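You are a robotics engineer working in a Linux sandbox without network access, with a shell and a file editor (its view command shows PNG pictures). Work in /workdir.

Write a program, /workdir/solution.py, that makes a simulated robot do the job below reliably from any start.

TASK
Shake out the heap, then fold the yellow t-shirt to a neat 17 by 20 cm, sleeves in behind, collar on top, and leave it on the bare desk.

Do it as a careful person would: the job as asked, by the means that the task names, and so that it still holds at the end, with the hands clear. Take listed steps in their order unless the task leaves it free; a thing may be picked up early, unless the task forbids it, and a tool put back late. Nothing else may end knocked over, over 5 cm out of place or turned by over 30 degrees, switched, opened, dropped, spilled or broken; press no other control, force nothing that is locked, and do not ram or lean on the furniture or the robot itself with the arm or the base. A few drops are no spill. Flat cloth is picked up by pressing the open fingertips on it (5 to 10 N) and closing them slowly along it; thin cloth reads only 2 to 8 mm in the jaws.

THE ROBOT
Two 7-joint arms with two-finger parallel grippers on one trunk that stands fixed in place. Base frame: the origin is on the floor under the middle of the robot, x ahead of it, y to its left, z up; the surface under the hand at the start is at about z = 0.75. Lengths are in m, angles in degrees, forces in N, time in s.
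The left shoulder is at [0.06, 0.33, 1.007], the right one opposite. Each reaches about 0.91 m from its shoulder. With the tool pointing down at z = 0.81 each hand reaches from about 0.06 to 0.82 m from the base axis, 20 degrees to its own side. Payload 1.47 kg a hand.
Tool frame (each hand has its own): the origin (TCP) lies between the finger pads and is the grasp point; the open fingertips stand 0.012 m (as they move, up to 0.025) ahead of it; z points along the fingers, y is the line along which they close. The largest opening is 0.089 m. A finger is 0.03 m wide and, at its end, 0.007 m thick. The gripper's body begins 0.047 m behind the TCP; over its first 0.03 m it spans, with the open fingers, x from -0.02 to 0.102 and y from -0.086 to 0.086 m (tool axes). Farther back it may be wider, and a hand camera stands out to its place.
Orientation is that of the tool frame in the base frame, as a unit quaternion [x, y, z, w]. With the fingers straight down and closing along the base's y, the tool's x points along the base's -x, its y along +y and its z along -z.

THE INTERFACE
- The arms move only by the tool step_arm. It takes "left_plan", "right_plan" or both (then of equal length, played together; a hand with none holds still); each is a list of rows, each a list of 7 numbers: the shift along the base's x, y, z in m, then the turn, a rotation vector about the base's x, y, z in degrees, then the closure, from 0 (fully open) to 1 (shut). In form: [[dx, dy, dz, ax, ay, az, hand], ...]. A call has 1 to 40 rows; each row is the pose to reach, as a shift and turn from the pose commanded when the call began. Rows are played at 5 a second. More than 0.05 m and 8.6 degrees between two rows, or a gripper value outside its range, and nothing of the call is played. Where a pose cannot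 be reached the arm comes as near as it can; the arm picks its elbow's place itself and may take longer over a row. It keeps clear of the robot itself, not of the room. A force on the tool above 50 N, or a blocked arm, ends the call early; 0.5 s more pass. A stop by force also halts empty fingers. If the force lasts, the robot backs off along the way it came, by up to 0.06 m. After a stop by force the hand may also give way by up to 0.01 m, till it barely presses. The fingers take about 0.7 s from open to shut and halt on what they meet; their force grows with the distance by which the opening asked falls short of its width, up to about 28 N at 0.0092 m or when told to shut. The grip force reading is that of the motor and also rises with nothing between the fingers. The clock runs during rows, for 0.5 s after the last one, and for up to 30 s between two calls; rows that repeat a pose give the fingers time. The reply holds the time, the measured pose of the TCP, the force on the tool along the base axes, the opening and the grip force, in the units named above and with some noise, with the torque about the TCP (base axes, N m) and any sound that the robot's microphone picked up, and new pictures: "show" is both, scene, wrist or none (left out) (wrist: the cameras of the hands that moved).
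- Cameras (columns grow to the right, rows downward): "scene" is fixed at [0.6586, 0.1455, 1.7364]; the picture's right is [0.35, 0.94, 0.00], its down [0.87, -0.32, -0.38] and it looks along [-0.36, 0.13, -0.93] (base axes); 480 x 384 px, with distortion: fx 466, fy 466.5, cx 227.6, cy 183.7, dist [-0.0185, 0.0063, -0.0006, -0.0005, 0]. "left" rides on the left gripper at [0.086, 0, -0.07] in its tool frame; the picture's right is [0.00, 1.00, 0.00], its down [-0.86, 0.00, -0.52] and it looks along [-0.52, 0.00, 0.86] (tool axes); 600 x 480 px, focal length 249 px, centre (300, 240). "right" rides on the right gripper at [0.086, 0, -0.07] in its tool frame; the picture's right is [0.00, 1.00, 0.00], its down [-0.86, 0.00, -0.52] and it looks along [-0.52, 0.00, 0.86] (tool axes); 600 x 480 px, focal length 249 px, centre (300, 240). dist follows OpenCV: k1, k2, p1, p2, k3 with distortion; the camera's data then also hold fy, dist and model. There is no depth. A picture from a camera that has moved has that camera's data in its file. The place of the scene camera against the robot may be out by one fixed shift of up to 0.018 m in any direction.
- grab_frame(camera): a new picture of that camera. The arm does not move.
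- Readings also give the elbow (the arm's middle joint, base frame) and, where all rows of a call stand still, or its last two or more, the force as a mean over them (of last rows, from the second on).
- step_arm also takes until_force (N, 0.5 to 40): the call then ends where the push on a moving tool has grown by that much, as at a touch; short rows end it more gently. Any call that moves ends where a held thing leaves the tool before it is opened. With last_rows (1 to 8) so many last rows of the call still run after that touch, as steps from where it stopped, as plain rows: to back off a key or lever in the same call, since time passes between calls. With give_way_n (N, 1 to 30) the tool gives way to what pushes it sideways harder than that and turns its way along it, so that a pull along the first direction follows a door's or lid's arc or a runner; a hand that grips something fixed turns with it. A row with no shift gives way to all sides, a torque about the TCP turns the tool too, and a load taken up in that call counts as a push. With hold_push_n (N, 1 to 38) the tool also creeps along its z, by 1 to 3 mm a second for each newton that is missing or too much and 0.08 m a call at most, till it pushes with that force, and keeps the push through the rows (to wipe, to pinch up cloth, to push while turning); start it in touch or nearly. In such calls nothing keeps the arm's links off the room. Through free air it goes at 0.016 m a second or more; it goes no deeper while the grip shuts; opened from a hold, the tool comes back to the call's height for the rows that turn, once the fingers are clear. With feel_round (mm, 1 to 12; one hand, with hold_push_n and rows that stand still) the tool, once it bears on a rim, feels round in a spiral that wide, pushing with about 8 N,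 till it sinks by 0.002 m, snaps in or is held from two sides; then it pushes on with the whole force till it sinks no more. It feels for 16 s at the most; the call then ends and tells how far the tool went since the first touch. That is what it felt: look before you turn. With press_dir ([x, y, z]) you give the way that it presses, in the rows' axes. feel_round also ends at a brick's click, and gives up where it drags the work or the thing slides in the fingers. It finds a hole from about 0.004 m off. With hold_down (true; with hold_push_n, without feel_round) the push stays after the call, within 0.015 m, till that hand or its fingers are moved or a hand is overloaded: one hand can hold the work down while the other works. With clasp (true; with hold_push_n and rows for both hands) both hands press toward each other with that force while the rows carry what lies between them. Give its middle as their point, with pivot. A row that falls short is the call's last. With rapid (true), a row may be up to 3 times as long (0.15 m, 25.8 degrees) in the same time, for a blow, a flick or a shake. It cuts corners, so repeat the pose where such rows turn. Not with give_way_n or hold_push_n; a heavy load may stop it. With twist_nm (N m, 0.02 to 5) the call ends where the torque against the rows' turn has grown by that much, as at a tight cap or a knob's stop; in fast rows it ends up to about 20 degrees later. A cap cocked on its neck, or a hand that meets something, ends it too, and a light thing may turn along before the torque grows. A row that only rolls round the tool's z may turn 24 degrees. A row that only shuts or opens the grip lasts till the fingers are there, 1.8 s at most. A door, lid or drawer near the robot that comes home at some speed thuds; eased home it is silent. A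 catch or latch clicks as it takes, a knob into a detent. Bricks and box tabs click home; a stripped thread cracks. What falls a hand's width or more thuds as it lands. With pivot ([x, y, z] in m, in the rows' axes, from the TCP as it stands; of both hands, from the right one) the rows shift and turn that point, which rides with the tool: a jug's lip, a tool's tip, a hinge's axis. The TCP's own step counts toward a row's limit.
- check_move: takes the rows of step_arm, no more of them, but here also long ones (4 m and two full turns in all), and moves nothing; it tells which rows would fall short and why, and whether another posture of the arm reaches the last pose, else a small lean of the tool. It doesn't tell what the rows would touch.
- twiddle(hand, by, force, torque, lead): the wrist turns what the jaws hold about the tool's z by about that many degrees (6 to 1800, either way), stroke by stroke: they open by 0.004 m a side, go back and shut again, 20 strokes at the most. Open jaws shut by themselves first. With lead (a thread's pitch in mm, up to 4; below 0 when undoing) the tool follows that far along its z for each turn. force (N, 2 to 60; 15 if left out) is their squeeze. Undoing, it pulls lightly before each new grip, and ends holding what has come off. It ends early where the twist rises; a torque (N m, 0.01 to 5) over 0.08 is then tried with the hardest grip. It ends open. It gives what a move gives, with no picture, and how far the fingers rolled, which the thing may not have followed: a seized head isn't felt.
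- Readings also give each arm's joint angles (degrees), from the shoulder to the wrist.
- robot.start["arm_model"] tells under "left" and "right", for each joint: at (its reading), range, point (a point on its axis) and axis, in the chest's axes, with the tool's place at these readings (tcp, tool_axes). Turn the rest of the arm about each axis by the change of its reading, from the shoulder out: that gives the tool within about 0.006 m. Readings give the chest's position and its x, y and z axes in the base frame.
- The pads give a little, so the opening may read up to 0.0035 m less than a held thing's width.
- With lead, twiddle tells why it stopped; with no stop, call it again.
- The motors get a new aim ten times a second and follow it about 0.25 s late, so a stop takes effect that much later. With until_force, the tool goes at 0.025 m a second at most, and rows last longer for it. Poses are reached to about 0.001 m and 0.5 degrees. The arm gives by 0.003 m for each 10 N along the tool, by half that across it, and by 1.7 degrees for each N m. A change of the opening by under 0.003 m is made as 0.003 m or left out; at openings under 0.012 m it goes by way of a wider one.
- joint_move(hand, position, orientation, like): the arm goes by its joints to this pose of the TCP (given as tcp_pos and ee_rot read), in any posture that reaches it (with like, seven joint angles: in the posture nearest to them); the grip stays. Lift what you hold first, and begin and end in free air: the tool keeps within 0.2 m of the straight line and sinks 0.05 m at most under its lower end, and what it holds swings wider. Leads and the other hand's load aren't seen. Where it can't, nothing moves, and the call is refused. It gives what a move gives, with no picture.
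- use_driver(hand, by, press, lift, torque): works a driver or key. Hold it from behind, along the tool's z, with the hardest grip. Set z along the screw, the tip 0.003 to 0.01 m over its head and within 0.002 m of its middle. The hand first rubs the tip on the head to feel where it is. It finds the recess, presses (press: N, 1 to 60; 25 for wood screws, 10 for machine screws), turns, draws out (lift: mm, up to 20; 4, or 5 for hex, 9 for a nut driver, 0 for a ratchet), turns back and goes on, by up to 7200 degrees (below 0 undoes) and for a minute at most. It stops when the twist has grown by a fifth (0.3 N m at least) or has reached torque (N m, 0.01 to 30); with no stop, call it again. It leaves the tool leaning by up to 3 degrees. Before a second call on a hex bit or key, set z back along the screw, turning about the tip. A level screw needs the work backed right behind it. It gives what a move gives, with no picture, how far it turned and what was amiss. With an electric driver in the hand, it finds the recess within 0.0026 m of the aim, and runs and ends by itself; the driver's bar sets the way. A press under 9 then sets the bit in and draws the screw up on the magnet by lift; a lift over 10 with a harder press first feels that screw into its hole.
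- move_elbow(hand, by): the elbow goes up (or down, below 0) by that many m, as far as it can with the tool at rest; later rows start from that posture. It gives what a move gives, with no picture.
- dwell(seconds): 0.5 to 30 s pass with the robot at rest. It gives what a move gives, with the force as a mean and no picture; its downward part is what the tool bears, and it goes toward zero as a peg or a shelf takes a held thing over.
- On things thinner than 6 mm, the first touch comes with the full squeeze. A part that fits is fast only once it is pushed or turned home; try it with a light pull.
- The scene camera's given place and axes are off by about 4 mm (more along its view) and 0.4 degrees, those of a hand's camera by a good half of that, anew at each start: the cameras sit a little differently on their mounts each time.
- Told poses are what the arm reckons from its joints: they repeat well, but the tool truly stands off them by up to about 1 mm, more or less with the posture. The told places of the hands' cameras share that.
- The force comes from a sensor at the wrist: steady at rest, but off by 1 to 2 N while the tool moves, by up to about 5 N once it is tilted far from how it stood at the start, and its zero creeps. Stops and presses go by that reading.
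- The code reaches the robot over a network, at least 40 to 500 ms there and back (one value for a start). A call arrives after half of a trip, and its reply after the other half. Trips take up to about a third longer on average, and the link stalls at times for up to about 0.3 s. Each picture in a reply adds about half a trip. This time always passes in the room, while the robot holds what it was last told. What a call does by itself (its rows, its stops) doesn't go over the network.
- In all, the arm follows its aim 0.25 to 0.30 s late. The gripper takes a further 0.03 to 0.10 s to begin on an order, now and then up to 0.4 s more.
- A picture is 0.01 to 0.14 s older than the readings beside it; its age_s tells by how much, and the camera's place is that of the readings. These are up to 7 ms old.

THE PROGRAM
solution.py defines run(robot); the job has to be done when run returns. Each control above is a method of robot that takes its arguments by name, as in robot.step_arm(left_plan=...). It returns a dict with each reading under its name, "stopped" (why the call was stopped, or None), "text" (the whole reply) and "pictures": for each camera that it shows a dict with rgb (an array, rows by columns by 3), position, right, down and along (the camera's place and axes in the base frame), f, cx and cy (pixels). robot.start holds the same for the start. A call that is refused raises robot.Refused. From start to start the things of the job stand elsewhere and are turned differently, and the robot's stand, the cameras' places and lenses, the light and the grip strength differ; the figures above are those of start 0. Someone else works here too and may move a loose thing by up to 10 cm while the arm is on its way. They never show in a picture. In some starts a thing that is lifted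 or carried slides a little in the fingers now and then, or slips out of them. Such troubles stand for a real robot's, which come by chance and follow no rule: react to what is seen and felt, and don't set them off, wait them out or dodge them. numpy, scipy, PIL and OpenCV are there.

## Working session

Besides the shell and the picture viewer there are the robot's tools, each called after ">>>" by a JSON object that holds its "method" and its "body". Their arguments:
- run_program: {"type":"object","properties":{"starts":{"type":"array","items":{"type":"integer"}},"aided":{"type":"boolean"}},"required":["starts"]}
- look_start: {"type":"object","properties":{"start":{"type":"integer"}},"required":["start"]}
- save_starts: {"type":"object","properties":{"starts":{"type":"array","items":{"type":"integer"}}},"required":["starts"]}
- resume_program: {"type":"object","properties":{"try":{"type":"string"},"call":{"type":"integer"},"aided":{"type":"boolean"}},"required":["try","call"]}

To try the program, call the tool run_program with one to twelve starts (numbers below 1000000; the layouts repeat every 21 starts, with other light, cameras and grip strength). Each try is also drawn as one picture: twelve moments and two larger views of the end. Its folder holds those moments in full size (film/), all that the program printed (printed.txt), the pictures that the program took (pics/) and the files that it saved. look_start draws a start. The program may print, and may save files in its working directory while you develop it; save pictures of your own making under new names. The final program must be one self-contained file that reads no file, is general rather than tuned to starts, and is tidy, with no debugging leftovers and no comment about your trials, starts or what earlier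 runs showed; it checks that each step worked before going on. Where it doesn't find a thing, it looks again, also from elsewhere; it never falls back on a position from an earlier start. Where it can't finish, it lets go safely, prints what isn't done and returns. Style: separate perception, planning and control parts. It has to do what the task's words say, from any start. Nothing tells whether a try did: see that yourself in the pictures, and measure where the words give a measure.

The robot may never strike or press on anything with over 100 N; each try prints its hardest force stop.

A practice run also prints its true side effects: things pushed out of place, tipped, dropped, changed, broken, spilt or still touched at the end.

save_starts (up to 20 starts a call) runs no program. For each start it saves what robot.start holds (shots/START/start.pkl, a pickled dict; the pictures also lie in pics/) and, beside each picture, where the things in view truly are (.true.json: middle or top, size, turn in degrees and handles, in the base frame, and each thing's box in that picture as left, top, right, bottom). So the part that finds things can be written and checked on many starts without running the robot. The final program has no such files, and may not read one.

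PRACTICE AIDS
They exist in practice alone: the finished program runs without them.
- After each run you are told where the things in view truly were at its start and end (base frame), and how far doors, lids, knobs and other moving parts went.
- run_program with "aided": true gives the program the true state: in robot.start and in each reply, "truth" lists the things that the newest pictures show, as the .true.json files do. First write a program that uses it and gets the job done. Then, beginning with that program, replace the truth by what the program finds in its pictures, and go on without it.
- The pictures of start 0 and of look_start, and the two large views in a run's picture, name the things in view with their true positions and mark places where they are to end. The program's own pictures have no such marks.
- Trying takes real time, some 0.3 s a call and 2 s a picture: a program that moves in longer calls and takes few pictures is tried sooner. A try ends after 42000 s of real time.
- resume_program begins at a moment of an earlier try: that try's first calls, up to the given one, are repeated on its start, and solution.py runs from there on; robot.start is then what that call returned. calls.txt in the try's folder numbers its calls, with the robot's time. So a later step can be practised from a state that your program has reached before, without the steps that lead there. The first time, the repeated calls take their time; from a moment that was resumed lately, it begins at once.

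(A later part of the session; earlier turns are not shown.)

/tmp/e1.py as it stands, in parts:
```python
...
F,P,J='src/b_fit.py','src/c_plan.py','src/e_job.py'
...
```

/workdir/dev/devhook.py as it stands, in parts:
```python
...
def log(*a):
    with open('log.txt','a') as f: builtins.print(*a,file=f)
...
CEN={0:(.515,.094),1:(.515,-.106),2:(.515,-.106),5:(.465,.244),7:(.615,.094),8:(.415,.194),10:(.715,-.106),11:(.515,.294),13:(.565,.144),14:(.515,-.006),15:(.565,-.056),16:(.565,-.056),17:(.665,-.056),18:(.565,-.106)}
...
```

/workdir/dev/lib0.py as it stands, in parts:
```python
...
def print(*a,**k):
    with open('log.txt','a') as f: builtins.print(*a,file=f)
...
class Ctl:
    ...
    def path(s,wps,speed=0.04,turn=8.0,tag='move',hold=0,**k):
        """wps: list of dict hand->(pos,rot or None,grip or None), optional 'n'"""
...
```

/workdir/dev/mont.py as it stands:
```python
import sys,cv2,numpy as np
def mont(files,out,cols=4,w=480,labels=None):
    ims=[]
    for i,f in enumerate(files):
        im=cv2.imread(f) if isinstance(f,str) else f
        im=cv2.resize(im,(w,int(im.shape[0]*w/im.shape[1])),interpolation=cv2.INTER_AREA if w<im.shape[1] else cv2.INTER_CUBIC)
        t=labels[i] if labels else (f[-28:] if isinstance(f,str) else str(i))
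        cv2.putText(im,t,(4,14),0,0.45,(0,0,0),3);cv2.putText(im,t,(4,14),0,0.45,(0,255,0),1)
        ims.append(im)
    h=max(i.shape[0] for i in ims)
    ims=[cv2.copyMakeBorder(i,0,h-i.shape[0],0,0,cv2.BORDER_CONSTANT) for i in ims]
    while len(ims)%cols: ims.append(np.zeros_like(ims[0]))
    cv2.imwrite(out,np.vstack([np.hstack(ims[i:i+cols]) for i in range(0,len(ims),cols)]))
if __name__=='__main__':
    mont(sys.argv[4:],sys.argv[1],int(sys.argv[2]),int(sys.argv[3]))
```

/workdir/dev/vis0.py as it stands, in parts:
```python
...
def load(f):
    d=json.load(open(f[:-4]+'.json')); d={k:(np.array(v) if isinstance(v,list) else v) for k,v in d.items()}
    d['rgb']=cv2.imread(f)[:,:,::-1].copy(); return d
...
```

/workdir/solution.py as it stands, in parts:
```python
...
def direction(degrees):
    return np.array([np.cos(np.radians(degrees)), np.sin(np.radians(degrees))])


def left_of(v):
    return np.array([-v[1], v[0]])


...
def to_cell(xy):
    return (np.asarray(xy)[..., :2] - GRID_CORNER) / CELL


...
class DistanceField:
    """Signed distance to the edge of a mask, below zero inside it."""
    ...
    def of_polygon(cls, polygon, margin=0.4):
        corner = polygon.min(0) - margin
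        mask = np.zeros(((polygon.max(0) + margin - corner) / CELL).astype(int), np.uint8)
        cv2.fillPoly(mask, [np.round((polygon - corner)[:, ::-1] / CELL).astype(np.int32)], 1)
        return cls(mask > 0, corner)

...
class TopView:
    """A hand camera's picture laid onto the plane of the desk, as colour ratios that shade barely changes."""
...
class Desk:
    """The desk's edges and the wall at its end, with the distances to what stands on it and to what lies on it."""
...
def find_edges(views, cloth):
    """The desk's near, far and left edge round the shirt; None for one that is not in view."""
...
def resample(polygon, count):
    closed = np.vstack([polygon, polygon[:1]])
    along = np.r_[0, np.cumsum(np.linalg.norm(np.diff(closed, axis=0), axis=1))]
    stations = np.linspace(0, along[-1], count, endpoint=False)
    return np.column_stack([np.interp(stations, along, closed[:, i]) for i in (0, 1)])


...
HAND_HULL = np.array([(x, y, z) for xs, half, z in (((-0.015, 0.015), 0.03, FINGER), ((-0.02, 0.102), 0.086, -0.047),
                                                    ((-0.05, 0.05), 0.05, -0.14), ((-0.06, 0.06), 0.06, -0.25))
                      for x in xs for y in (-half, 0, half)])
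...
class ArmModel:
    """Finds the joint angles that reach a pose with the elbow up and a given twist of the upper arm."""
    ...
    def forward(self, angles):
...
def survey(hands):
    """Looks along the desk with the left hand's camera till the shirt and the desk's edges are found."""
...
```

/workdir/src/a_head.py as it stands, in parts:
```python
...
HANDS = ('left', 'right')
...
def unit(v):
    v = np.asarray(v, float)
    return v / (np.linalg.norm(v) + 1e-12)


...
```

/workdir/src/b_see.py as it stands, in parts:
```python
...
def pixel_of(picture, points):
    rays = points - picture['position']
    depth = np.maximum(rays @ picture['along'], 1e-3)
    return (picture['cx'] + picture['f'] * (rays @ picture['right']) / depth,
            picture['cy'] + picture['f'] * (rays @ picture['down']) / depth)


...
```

View /workdir/dev/m1.png

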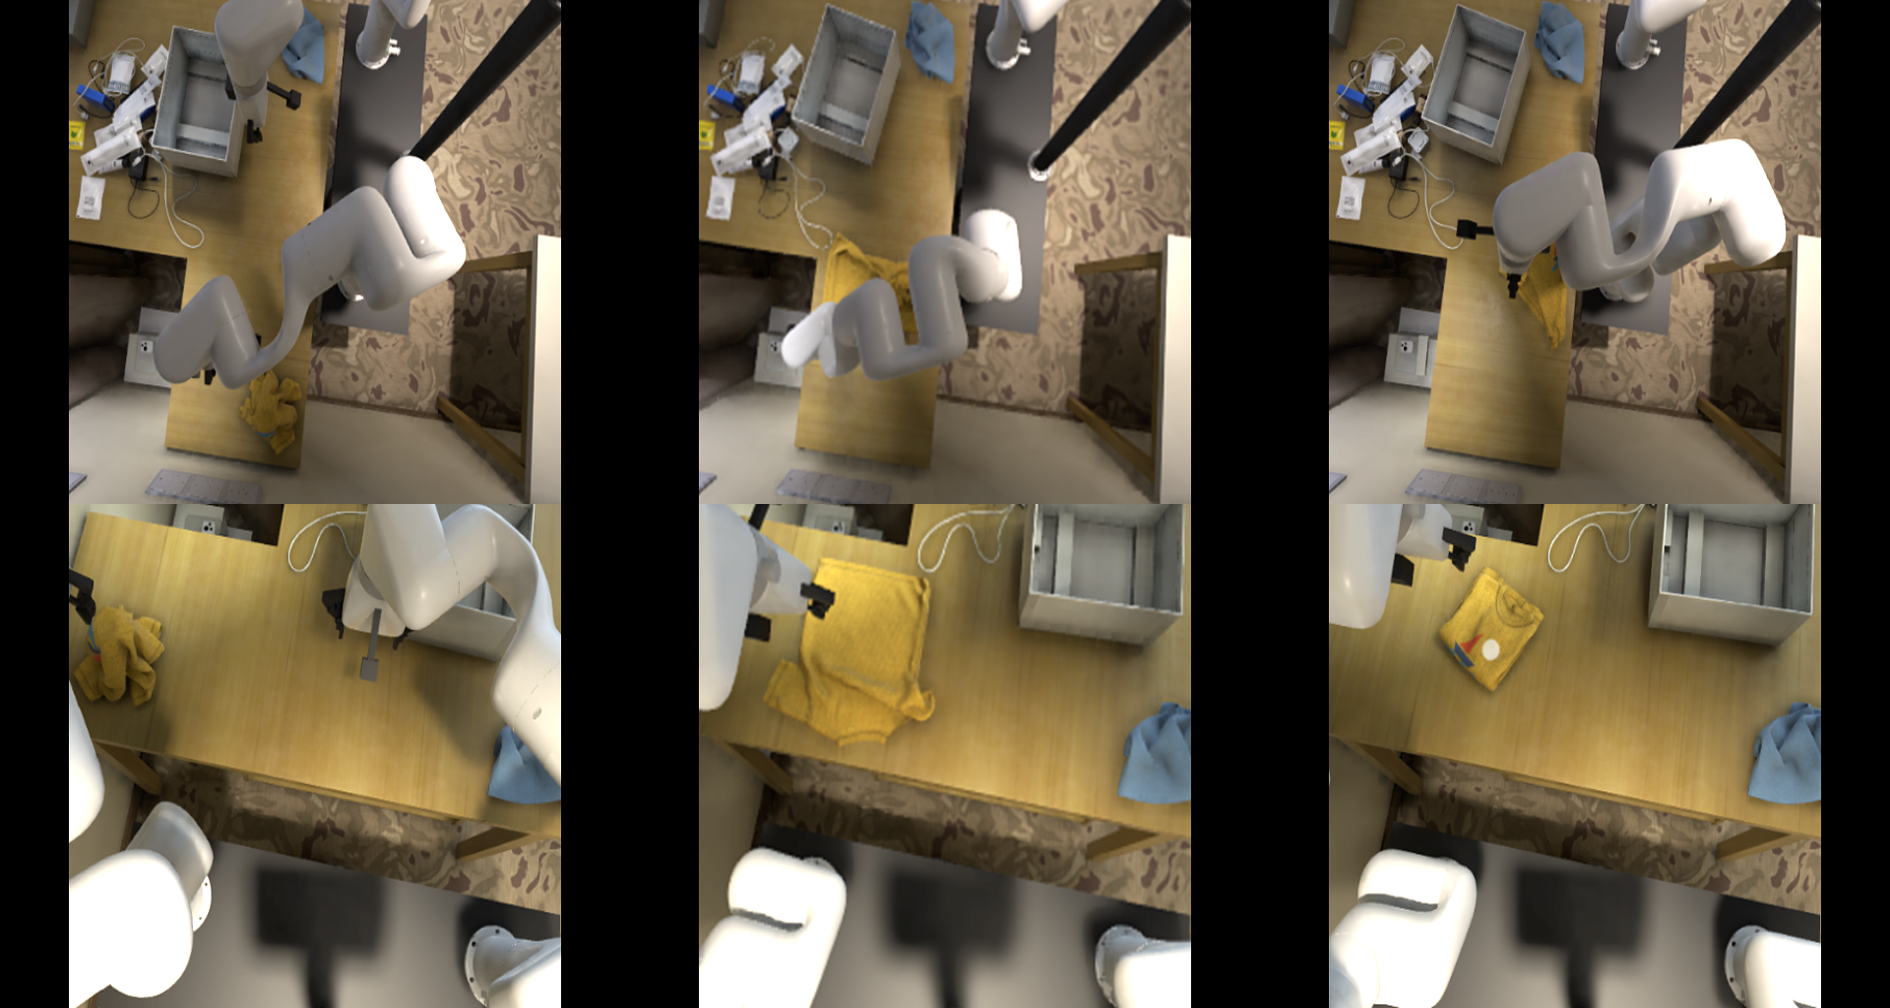

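```bash
cd /workdir; cat > dev/t_room.py <<'E'
"""desk map from the survey looks, against the true box"""
import sys,glob,pickle,re; sys.path[:0]=['.','dev']
import solution as S; from solution import *; from devhook import CEN
from mont import mont
def box(n):
    cx,cy=CEN.get(n%21,(.665,-.156)); c=np.array([cx+.197,cy-.244]); a=direction(-93); return np.array([c+i*.157*a+j*.117*left_of(a) for i,j in((1,1),(1,-1),(-1,-1),(-1,1))])
def desk_of(d):
    V=[TopView(pickle.load(open(f,'rb'))[0]) for f in sorted(glob.glob(d+'/look*survey.pkl'))[:-1]]
    c=next(c for c in map(find_cloth,V) if c); return Desk(V,c,*find_edges(V,c)),V
if __name__=='__main__':
    ims=[];L=[]
    for d in sorted(glob.glob(f'runs/{sys.argv[1]}*')):
        n=int(d.split('start')[1]); D,V=desk_of(d); B=box(n); R=resample(B,200); R=R[(R[:,1]>-.55)]
        print(n,'box outside the map by',D.clearance(R).max().round(3),'corners',D.clearance(B).round(3))
        im=V[1].rgb[:,:,::-1].copy(); im[(np.abs(D.clearance.field)<.003)]=(0,0,255); cv2.polylines(im,[to_cell(B)[:,::-1].astype(np.int32)],True,(0,255,0),1)
        ims.append(im[::-1,::-1][:,150:]); L.append(str(n))
    mont(ims,'dev/m1.png',4,470,L)
E
python3 dev/t_room.py 030
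cat > dev/t_clear.py <<'E'
"""least distance of right-arm axis points to the true box, at the ends of calls"""
import sys; sys.path[:0]=['.','dev']
from t_room import *
st=pickle.load(open('shots/0/start.pkl','rb')); M=ArmModel(st,'right')
for d in sorted(sum([glob.glob(f'runs/{r}*') for r in sys.argv[1].split(',')],[])):
    n=int(d.split('start')[1]); F=DistanceField.of_polygon(box(n),1.0); out={}
    for l in open(d+'/log.txt'):
        m=re.match(r'#(\d+) \S+ t=(\S+) (\S+) .*r:(\[.*?\]).*?q(\[.*?\])',l)
        if not m: continue
        q=eval(m[5]); tcp,R,P,A=M.forward(np.radians(q)); w=P[5]
        parts=dict(hand=tcp+HAND_HULL@R.T,wrist=np.array([w]),fore=w+np.outer([.06,.12,.18],A[4]*np.sign(A[4]@(P[3]-w))))
        for k,p in parts.items():
            g=np.hypot(np.maximum(0,F(p)),np.maximum(0,p[:,2]-.9)).min(); out.setdefault(k,[]).append((round(g*1e3),float(m[2]),m[3].split('/')[0][:9],q[2]))
    print(d[5:8],n,n%21,*[f'{k}{min(v)}' for k,v in out.items()])
E
python3 dev/t_clear.py 030
```

```text
651 box outside the map by 0.011 corners [-0.13  -0.002  0.011 -0.012]
653 box outside the map by 0.01 corners [-0.211 -0.005  0.01  -0.008]
654 box outside the map by 0.003 corners [-0.193 -0.002  0.003 -0.016]
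656 box outside the map by 0.013 corners [-0.134  0.     0.013 -0.006]
658 box outside the map by 0.016 corners [-0.124 -0.002  0.016 -0.008]
659 box outside the map by 0.011 corners [-0.223  0.001  0.011 -0.01 ]
661 box outside the map by 0.01 corners [-0.084 -0.002  0.01  -0.01 ]
662 box outside the map by 0.007 corners [-0.106 -0.001  0.007 -0.014]
664 box outside the map by 0.01 corners [-0.122 -0.002  0.01  -0.01 ]
665 box outside the map by 0.014 corners [-0.128 -0.004  0.014 -0.006]
667 box outside the map by 0.009 corners [-0.12  -0.008  0.009 -0.008]
670 box outside the map by 0.009 corners [-0.215 -0.004  0.009 -0.01 ]
030 651 0 hand(25, 609.7, 'run', 16) wrist(104, 255.6, 'draw_out', 6) fore(136, 261.6, 'run', 7)
030 653 2 hand(46, 475.4, 'draw_out', 14) wrist(161, 195.5, 'run', 24) fore(178, 306.4, 'lay_over', 4)
030 654 3 hand(20, 314.5, 'lay_over', 18) wrist(132, 314.5, 'lay_over', 18) fore(177, 314.5, 'lay_over', 18)
030 656 5 hand(26, 147.0, 'draw_out', 5) wrist(84, 122.8, 'pinch', 10) fore(114, 126.9, 'draw_out', 9)
030 658 7 hand(54, 51.4, 'shake_out', 8) wrist(140, 147.2, 'draw_out', 1) fore(177, 147.2, 'draw_out', 1)
030 659 8 hand(32, 125.8, 'pinch', -4) wrist(67, 155.4, 'run', 0) fore(112, 155.4, 'run', 0)
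030 661 10 hand(13, 692.1, 'lay_over', 10) wrist(167, 208.7, 'run', 9) fore(213, 208.7, 'run', 9)
030 662 11 hand(0, 46.0, 'pinch', 1) wrist(131, 362.8, 'run', 2) fore(160, 362.8, 'run', 2)
030 664 13 hand(26, 561.4, 'pinch', 12) wrist(97, 549.0, 'draw_out', 8) fore(132, 549.0, 'draw_out', 8)
030 665 14 hand(25, 578.4, 'lay_over', 42) wrist(84, 576.3, 'lay_over', 33) fore(87, 576.3, 'lay_over', 33)
030 667 16 hand(51, 222.3, 'lay_over', 43) wrist(105, 222.3, 'lay_over', 43) fore(115, 222.3, 'lay_over', 43)
030 670 19 hand(52, 261.6, 'lay_over', 24) wrist(144, 260.4, 'lay_over', 19) fore(177, 260.4, 'lay_over', 19)
```

View /workdir/dev/m1.png

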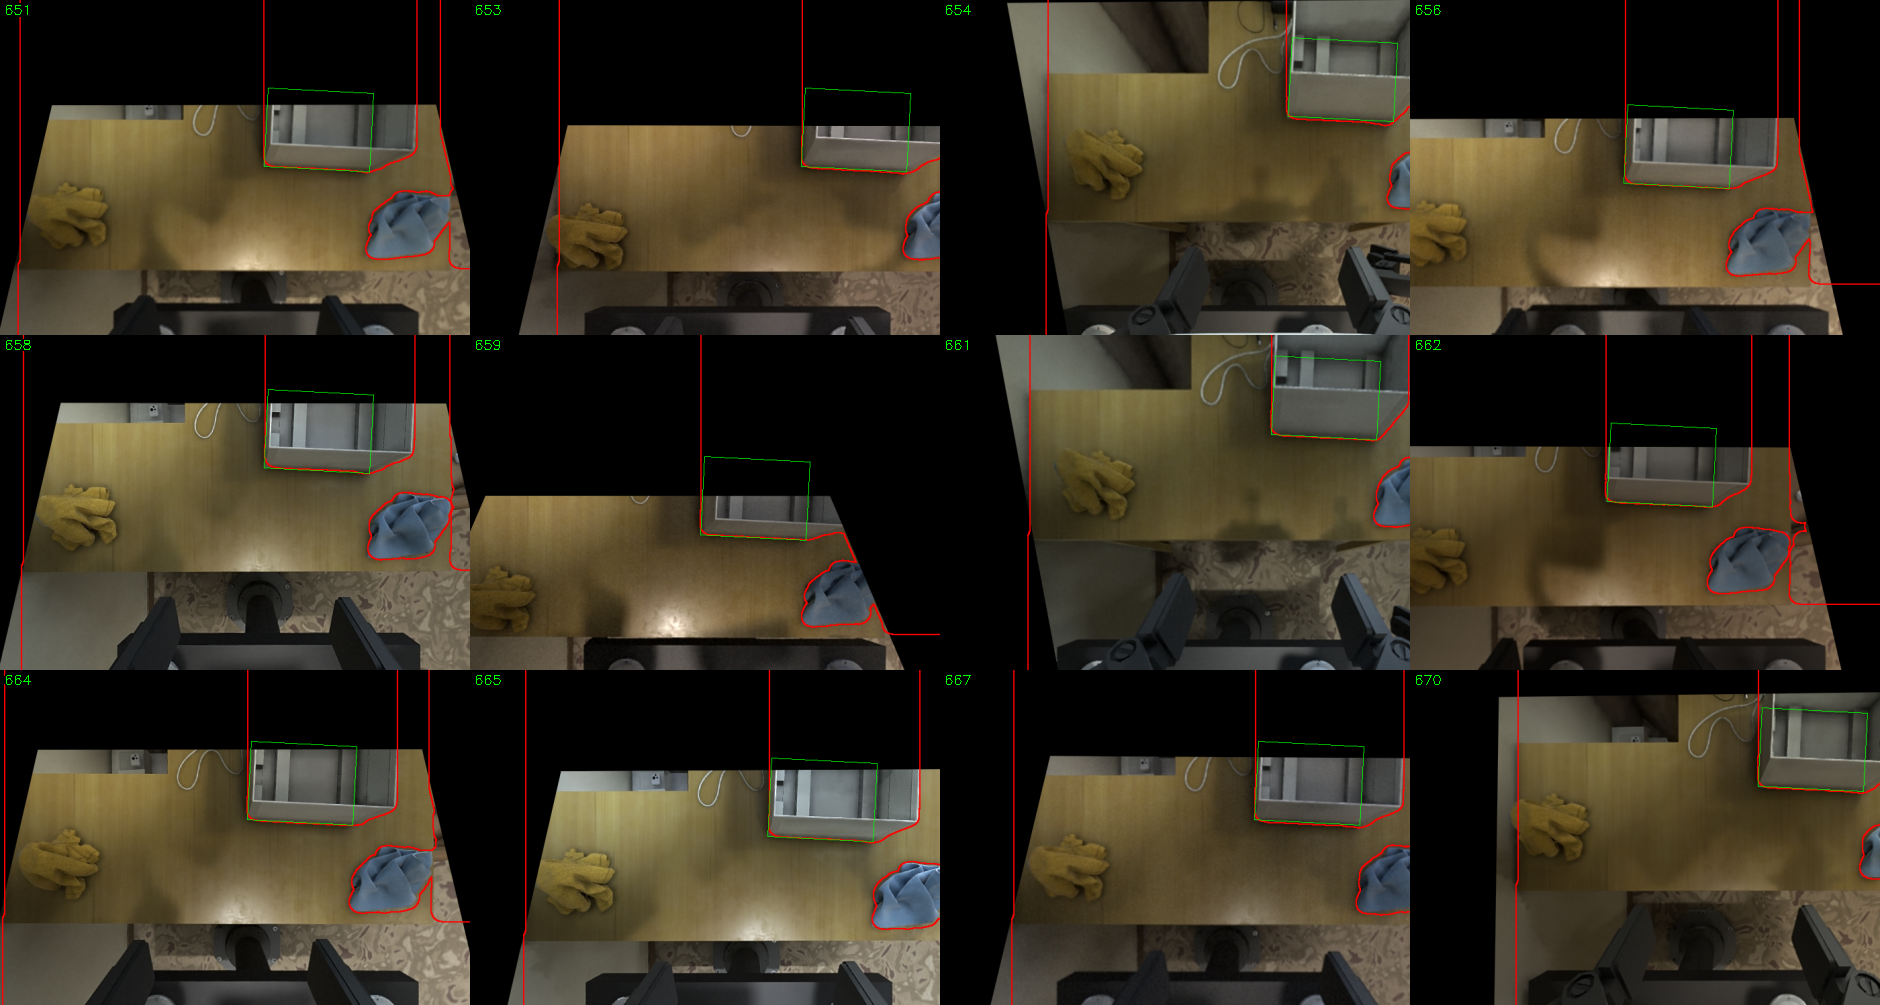

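```bash
cd /workdir; python3 - <<'E'
import sys; sys.path[:0]=['.','dev']
from t_room import *
ims=[];L=[]
def add(n,ks,half,cen=None):
    for k in ks:
        f=glob.glob(f'runs/030_start{n}/look{k:02d}*')[0]; V=TopView(pickle.load(open(f,'rb'))[0]); B=box(n)
        im=np.clip(V.rgb[:,:,::-1]*1.3,0,255).astype(np.uint8).copy(); cv2.polylines(im,[to_cell(B)[:,::-1].astype(np.int32)],True,(0,255,0),1)
        a=(to_cell(B[2]+cen)).astype(int)+300; im=cv2.copyMakeBorder(im,300,300,300,300,0)
        ims.append(im[a[0]-half:a[0]+half,a[1]-int(half*1.3):a[1]+int(half*1.3)][::-1,::-1]); L.append(f'{n}/{k}')
add(651,range(7,13),150,(0,.15)); add(662,(5,6,7,8,26,28),150,(-.08,.25))
mont(ims,'dev/m1.png',6,315,L)
E
grep -E 'draw_out|lay_by' runs/030_start651/log.txt | sed -n 5,40p | sed -E 's/ F\[[^]]*\]//g; s/ [wg][0-9.]+//g; s/\[[0-9]+\] //' | cut -c1-190 | grep -v pinch
```

```text
#49 t=86.7 run/lay_by_sleeves/move l:[0.6019, 0.3096, 0.9744] q[14, 14, -13, 99, 3, 68, -2] r:[0.3878, 0.0426, 0.9753] q[44, 5, 5, 110, 0, 65, 0]
#55 t=95.6 run/lay_by_sleeves/shake l:[0.4703, 0.4377, 1.2545] q[4, 2, -20, 66, 1, 112, -1] r:[0.4645, 0.0826, 1.2565] q[40, 10, 7, 64, -1, 83, 0]
#56 t=98.0 lay_by_sleeves/lay/move l:[0.6894, 0.4372, 1.1025] q[3, 29, -20, 60, 11, 83, -5] r:[0.6824, 0.0842, 1.096] q[35, 33, -2, 63, 1, 52, -1]
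#57 t=101.0 lay_by_sleeves/lay/move l:[0.3713, 0.4386, 0.7868] q[4, -5, -24, 158, -5, 27, 3] r:[0.3729, 0.0892, 0.7868] q[49, 25, 4, 116, -3, 39, 2]
STEP draw_out 106.3
#67 t=128.9 run/draw_out/move l:[0.365, 0.4553, 1.0388] q[0, -31, -17, 132, -9, 78, 9] r:[0.3746, 0.1999, 1.0379] q[53, 30, 10, 64, -5, 86, 3]
#68 t=131.7 run/draw_out/move l:[0.6643, 0.4565, 0.7876] q[-1, 41, -14, 90, 11, 50, -7] r:[0.654, 0.196, 0.7848] q[40, 63, 3, 61, -5, 29, 2]
#69 t=133.7 draw_out/let_go/move l:[0.6636, 0.4574, 0.7854] q[-1, 41, -14, 90, 11, 50, -7] r:[0.6562, 0.1937, 0.7823] q[39, 63, 3, 60, -5, 29, 2]
#70 t=135.7 draw_out/let_go/move l:[0.6638, 0.4578, 0.8563] q[-1, 36, -14, 87, 10, 59, -6] r:[0.6563, 0.1935, 0.8514] q[39, 56, 4, 61, -5, 35, 2]
STEP draw_out 140.2
#78 t=161.8 run/draw_out/move l:[0.404, 0.4561, 1.0376] q[2, -23, -18, 127, -7, 76, 7] r:[0.4045, 0.2012, 1.0383] q[50, 32, 10, 63, -5, 83, 3]
#79 t=164.6 run/draw_out/move l:[0.6632, 0.4551, 0.7866] q[-1, 41, -14, 90, 12, 50, -6] r:[0.6545, 0.195, 0.7832] q[39, 63, 4, 61, -6, 29, 4]
#80 t=166.0 draw_out/let_go/move l:[0.663, 0.4557, 0.7866] q[-1, 41, -14, 90, 12, 50, -7] r:[0.6544, 0.1948, 0.7828] q[39, 63, 4, 61, -6, 29, 3]
#81 t=168.0 draw_out/let_go/move l:[0.6632, 0.4592, 0.8567] q[-1, 35, -15, 87, 10, 58, -5] r:[0.6556, 0.193, 0.8519] q[39, 56, 4, 62, -6, 35, 4]
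STEP lay_by_sleeves 172.0
#89 t=189.9 run/lay_by_sleeves/move l:[0.3741, 0.5023, 0.9738] q[-5, -23, -21, 137, -9, 65, 8] r:[0.3882, 0.1595, 0.9739] q[48, 24, 11, 85, -5, 72, 3]
#95 t=199.5 run/lay_by_sleeves/shake l:[0.4715, 0.4391, 1.2549] q[-1, 3, -15, 64, 1, 113, -1] r:[0.4655, 0.0837, 1.2539] q[38, 11, 9, 63, -2, 83, 1]
#96 t=202.7 lay_by_sleeves/lay/move l:[0.6878, 0.437, 1.1027] q[-2, 27, -12, 61, 6, 82, -3] r:[0.6806, 0.0826, 1.0988] q[33, 32, 1, 64, 0, 51, 0]
#97 t=206.5 lay_by_sleeves/lay/move l:[0.3733, 0.438, 0.7855] q[-3, -4, -16, 157, -3, 26, 2] r:[0.373, 0.0905, 0.7855] q[45, 25, 8, 116, -6, 39, 4]
STEP draw_out 212.5
```

View /workdir/dev/m1.png

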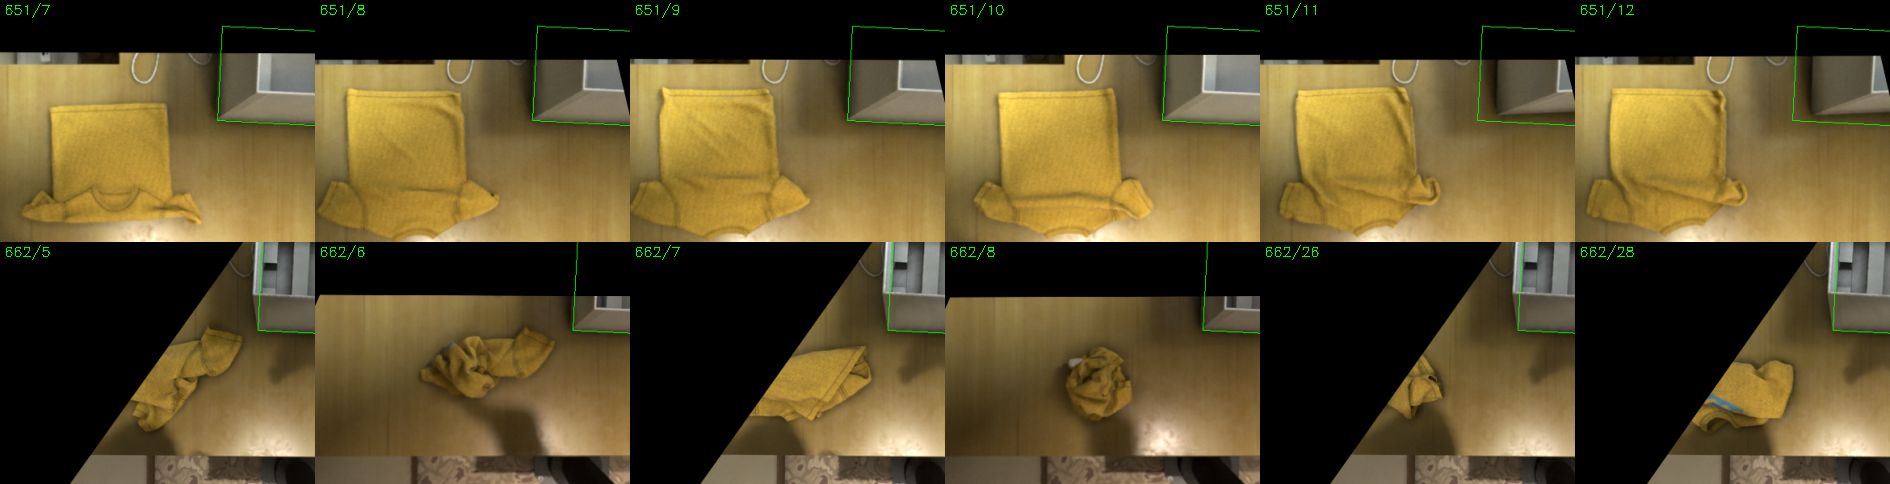

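```bash
cd /workdir; f(){ sed -E 's/ [wg][0-9.]+//g; s/\[[0-9]+\] //' | cut -c1-250; }; grep -A7 'STEP draw_out 212' runs/030_start651/log.txt | f;  grep -A22 'STEP shake_out 57' runs/030_start662/log.txt | tail -13 | f; grep -B2 'out of reach, app' runs/030_start662/log.txt | tail -11 | f
```

```text
STEP draw_out 212.5
#102 t=218.1 pinch/travel/move l:[0.6579, 0.398, 0.8008] F[0.0, 0.3, -0.2] q[0, 36, -8, 95, 6, 49, -4] r:[0.6705, 0.1507, 0.8032] F[0.0, 0.5, 0.6] q[36, 61, 4, 57, -6, 41, 3]
#103 t=220.0 draw_out/pinch/move l:[0.6585, 0.398, 0.7773] F[0.2, 0.2, 0.9] q[0, 39, -7, 95, 6, 46, -4]
#104 t=221.2 draw_out/pinch/move r:[0.6709, 0.1507, 0.7992] F[0.2, 0.1, 0.6] q[36, 62, 4, 57, -6, 41, 3]
#105 t=222.8 run/draw_out/pinch l:[0.66, 0.3972, 0.7772] F[-0.3, -1.2, 6.9] q[0, 39, -7, 95, 7, 46, -4] r:[0.6717, 0.1527, 0.7934] F[-0.3, -0.1, 1.2] q[36, 63, 4, 55, -5, 42, 3]
#106 t=223.8 run/draw_out/pinch l:[0.6587, 0.398, 0.7775] F[0.5, 0.0, 0.6] q[0, 39, -7, 95, 6, 46, -4] r:[0.6721, 0.1519, 0.7985] F[-0.5, 0.1, 1.5] q[36, 63, 4, 55, -6, 42, 3]
#107 t=224.8 pinch/travel/move r:[0.6656, 0.1547, 0.8046] F[0.1, 0.5, 1.9] q[36, 61, 4, 58, -6, 42, 3]
#108 t=226.7 draw_out/pinch/move r:[0.6657, 0.1548, 0.7811] F[-0.4, -0.1, 1.2] q[36, 63, 4, 58, -5, 39, 3]
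#40 grab_frame right
LOOK 7 S1 call 40
#41 t=82.5 pinch/travel/move r:[0.543, 0.2809, 0.8057] F[-0.2, 0.7, -0.2] q[52, 62, 0, 55, 0, 43, 0]
#42 t=84.4 shake_out/pinch/move r:[0.5426, 0.2814, 0.783] F[-0.1, 0.6, 1.2] q[52, 64, 0, 55, 0, 41, 0]
#43 t=86.4 run/shake_out/pinch r:[0.5426, 0.2846, 0.7821] F[-2.2, 0.5, 6.7] q[52, 65, 0, 54, 0, 41, 0]
#44 t=87.8 run/shake_out/pinch r:[0.5429, 0.2828, 0.7819] F[-1.2, 1.4, 2.2] q[52, 65, 0, 54, 0, 41, 0]
#45 t=90.6 run/shake_out/move l:[0.4752, 0.5919, 0.9739] F[-0.2, -0.1, -0.6] q[-54, 4, 22, 111, -2, 65, 2] r:[0.4704, 0.2806, 0.9708] F[-0.4, 0.7, -0.2] q[55, 40, 2, 66, -2, 54, 1]
#46 t=92.8 stretch/pull_at/move l:[0.4744, 0.5916, 1.1939] F[-0.2, 0.0, -0.5] q[-50, 10, 21, 68, -4, 103, 4] r:[0.4674, 0.2759, 1.1892] F[-1.2, 0.7, 0.3] q[55, 31, 3, 53, -3, 62, 2]
#47 t=93.7 stretch/pull_at/move l:[0.4749, 0.5986, 1.1941] F[-0.2, -0.2, -0.5] q[-50, 11, 21, 66, -4, 104, 4] r:[0.4675, 0.2718, 1.1896] F[-1.2, 1.1, 0.0] q[54, 30, 3, 54, -2, 61, 2]
#48 t=94.7 stretch/pull_at/move l:[0.4758, 0.6028, 1.1941] F[-0.2, -0.3, -0.4] q[-50, 11, 21, 66, -4, 104, 4] r:[0.4672, 0.2648, 1.1897] F[-1.0, 1.0, 0.3] q[54, 28, 3, 58, -2, 60, 1]
#49 t=95.8 stretch/pull_at/move l:[0.4749, 0.6104, 1.1943] F[-0.2, -0.6, -0.6] q[-50, 12, 20, 64, -4, 104, 2] r:[0.4668, 0.2594, 1.1897] F[-1.2, 1.5, 0.5] q[53, 26, 3, 60, -2, 59, 1]
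#50 t=96.8 stretch/pull_at/move l:[0.4747, 0.6158, 1.1934] F[-0.5, -1.1, -0.5] q[-50, 13, 20, 63, -5, 104, 2] r:[0.4674, 0.2526, 1.1893] F[-1.2, 1.7, 0.0] q[53, 25, 3, 62, -2, 58, 0]
#51 t=98.1 run/shake_out/move l:[0.4745, 0.616, 1.1935] F[-0.5, 0.0, -0.3] q[-50, 13, 20, 63, -5, 104, 2]
#289 t=564.4 run/shake_out/park_left l:[0.3461, 0.6, 1.104] F[-0.4, -0.3, -0.2] q[-63, -22, 12, 118, 13, 78, -54]
#290 t=566.0 run/shake_out/move l:[0.346, 0.6, 1.104] F[-0.8, 0.2, 0.0] q[-63, -22, 12, 118, 13, 78, -54] r:[0.4498, 0.4207, 1.264] F[-3.8, 0.3, 0.1] q[59, 54, 15, 24, -18, 33, 6]
   TEXT ['right hand out of reach, approached as far as the arm can: row 4 (row 4: the arm is stretched; short by 0.012 m and 2.0 degrees)']
--
#324 t=627.7 run/shake_out/park_left l:[0.3453, 0.5996, 1.1035] F[-0.8, -0.4, -0.4] q[-63, -23, 12, 118, 13, 78, -54]
#325 t=629.5 run/shake_out/move l:[0.3464, 0.6005, 1.104] F[-0.7, 0.1, -0.4] q[-63, -22, 12, 118, 13, 78, -53] r:[0.4465, 0.4245, 1.2749] F[-4.5, 0.6, -0.7] q[59, 55, 15, 23, -17, 30, 5]
   TEXT ['right hand out of reach, approached as far as the arm can: row 6 (row 6: the arm is stretched; short by 0.037 m and 7.0 degrees)']
--
#361 t=696.1 run/shake_out/park_left l:[0.3464, 0.5998, 1.1037] F[-0.9, 0.0, -0.2] q[-63, -22, 12, 118, 13, 78, -54]
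#362 t=698.0 run/shake_out/move l:[0.3453, 0.6, 1.103] F[-0.8, 0.2, -0.1] q[-63, -23, 12, 118, 13, 78, -54] r:[0.4462, 0.4253, 1.2764] F[-3.9, 0.6, 0.0] q[60, 55, 14, 23, -16, 29, 4]
   TEXT ['right hand out of reach, approached as far as the arm can: row 6 (row 6: the arm is stretched; short by 0.036 m and 6.0 degrees)']
```

```bash
cd /workdir; cat > dev/t_body.py <<'E'
import sys; sys.path[:0]=['.','dev']
from t_room import *
D,_=desk_of('runs/030_start651'); r=D.clearance(np.linspace((.35,-.36),(.68,.157),12)); print(r.round(2))
BALLS=np.array([(0,y,z,r) for z,half,r in((.005,.02,.022),(-.03,.048,.028),(-.06,.06,.028),(-.105,.015,.045)) for y in(-half,half)]+[(0,0,z,.045) for z in(-.07,-.16,-.21,-.255)]+[(.09,0,-.08,.028),(.07,0,-.125,.025)])
ims=[]
for n in (0,3,5,8,13,14):
    st=pickle.load(open(f'shots/{n}/start.pkl','rb')); pic=st['pictures']['scene']; pic={**pic,**{k:np.array(pic[k]) for k in('position','right','down','along')}}
    im=cv2.resize(np.clip(pic['rgb'][:,:,::-1]*1.3,0,255).astype(np.uint8),None,fx=1.3,fy=1.3,interpolation=cv2.INTER_CUBIC)
    for h in HANDS:
        M=ArmModel(st,h); tcp,R,P,A=M.forward(np.radians(st[h+'_joint angles'])); w=P[5]; back=A[4]*np.sign(A[4]@(P[3]-w))
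        if n==0: print(h,'wrist in tool',((w-tcp)@R).round(3),'elbow-wrist',np.linalg.norm(P[3]-w).round(3),'j6',A[5].round(2),'cross',unit(np.cross(R[:,2],back)).round(2))
        balls=[(tcp+R@b[:3],b[3],(0,255,0)) for b in BALLS]+[(w+t*back,.045,(0,0,255)) for t in(0,.1,.2)]+[(w+t*back+s*.07*A[5],.03,(255,0,0) if s>0 else (0,255,255)) for t in(0,.07) for s in(-1,1)]+[(P[3],.055,(255,0,255))]
        for c,r,col in balls:
            u,v=pixel_of(pic,c); d=(c-pic['position'])@pic['along']
            if d>.1: cv2.circle(im,(int(u*1.3),int(v*1.3)),int(1.3*r*pic['f']/d),col,1)
    ims.append(im)
mont(ims,'dev/m1.png',3,624,['']*6)
E
python3 dev/t_body.py
```

```text
[-0.02 -0.01  0.03  0.08  0.12  0.1   0.07  0.04  0.02  0.05  0.1   0.14]
left wrist in tool [ 0.061 -0.045 -0.247] elbow-wrist 0.351 j6 [-0.59  0.81  0.  ] cross [-0.59  0.81  0.  ]
right wrist in tool [ 0.052 -0.055 -0.247] elbow-wrist 0.351 j6 [-0.73  0.69  0.  ] cross [-0.73  0.69  0.  ]
```

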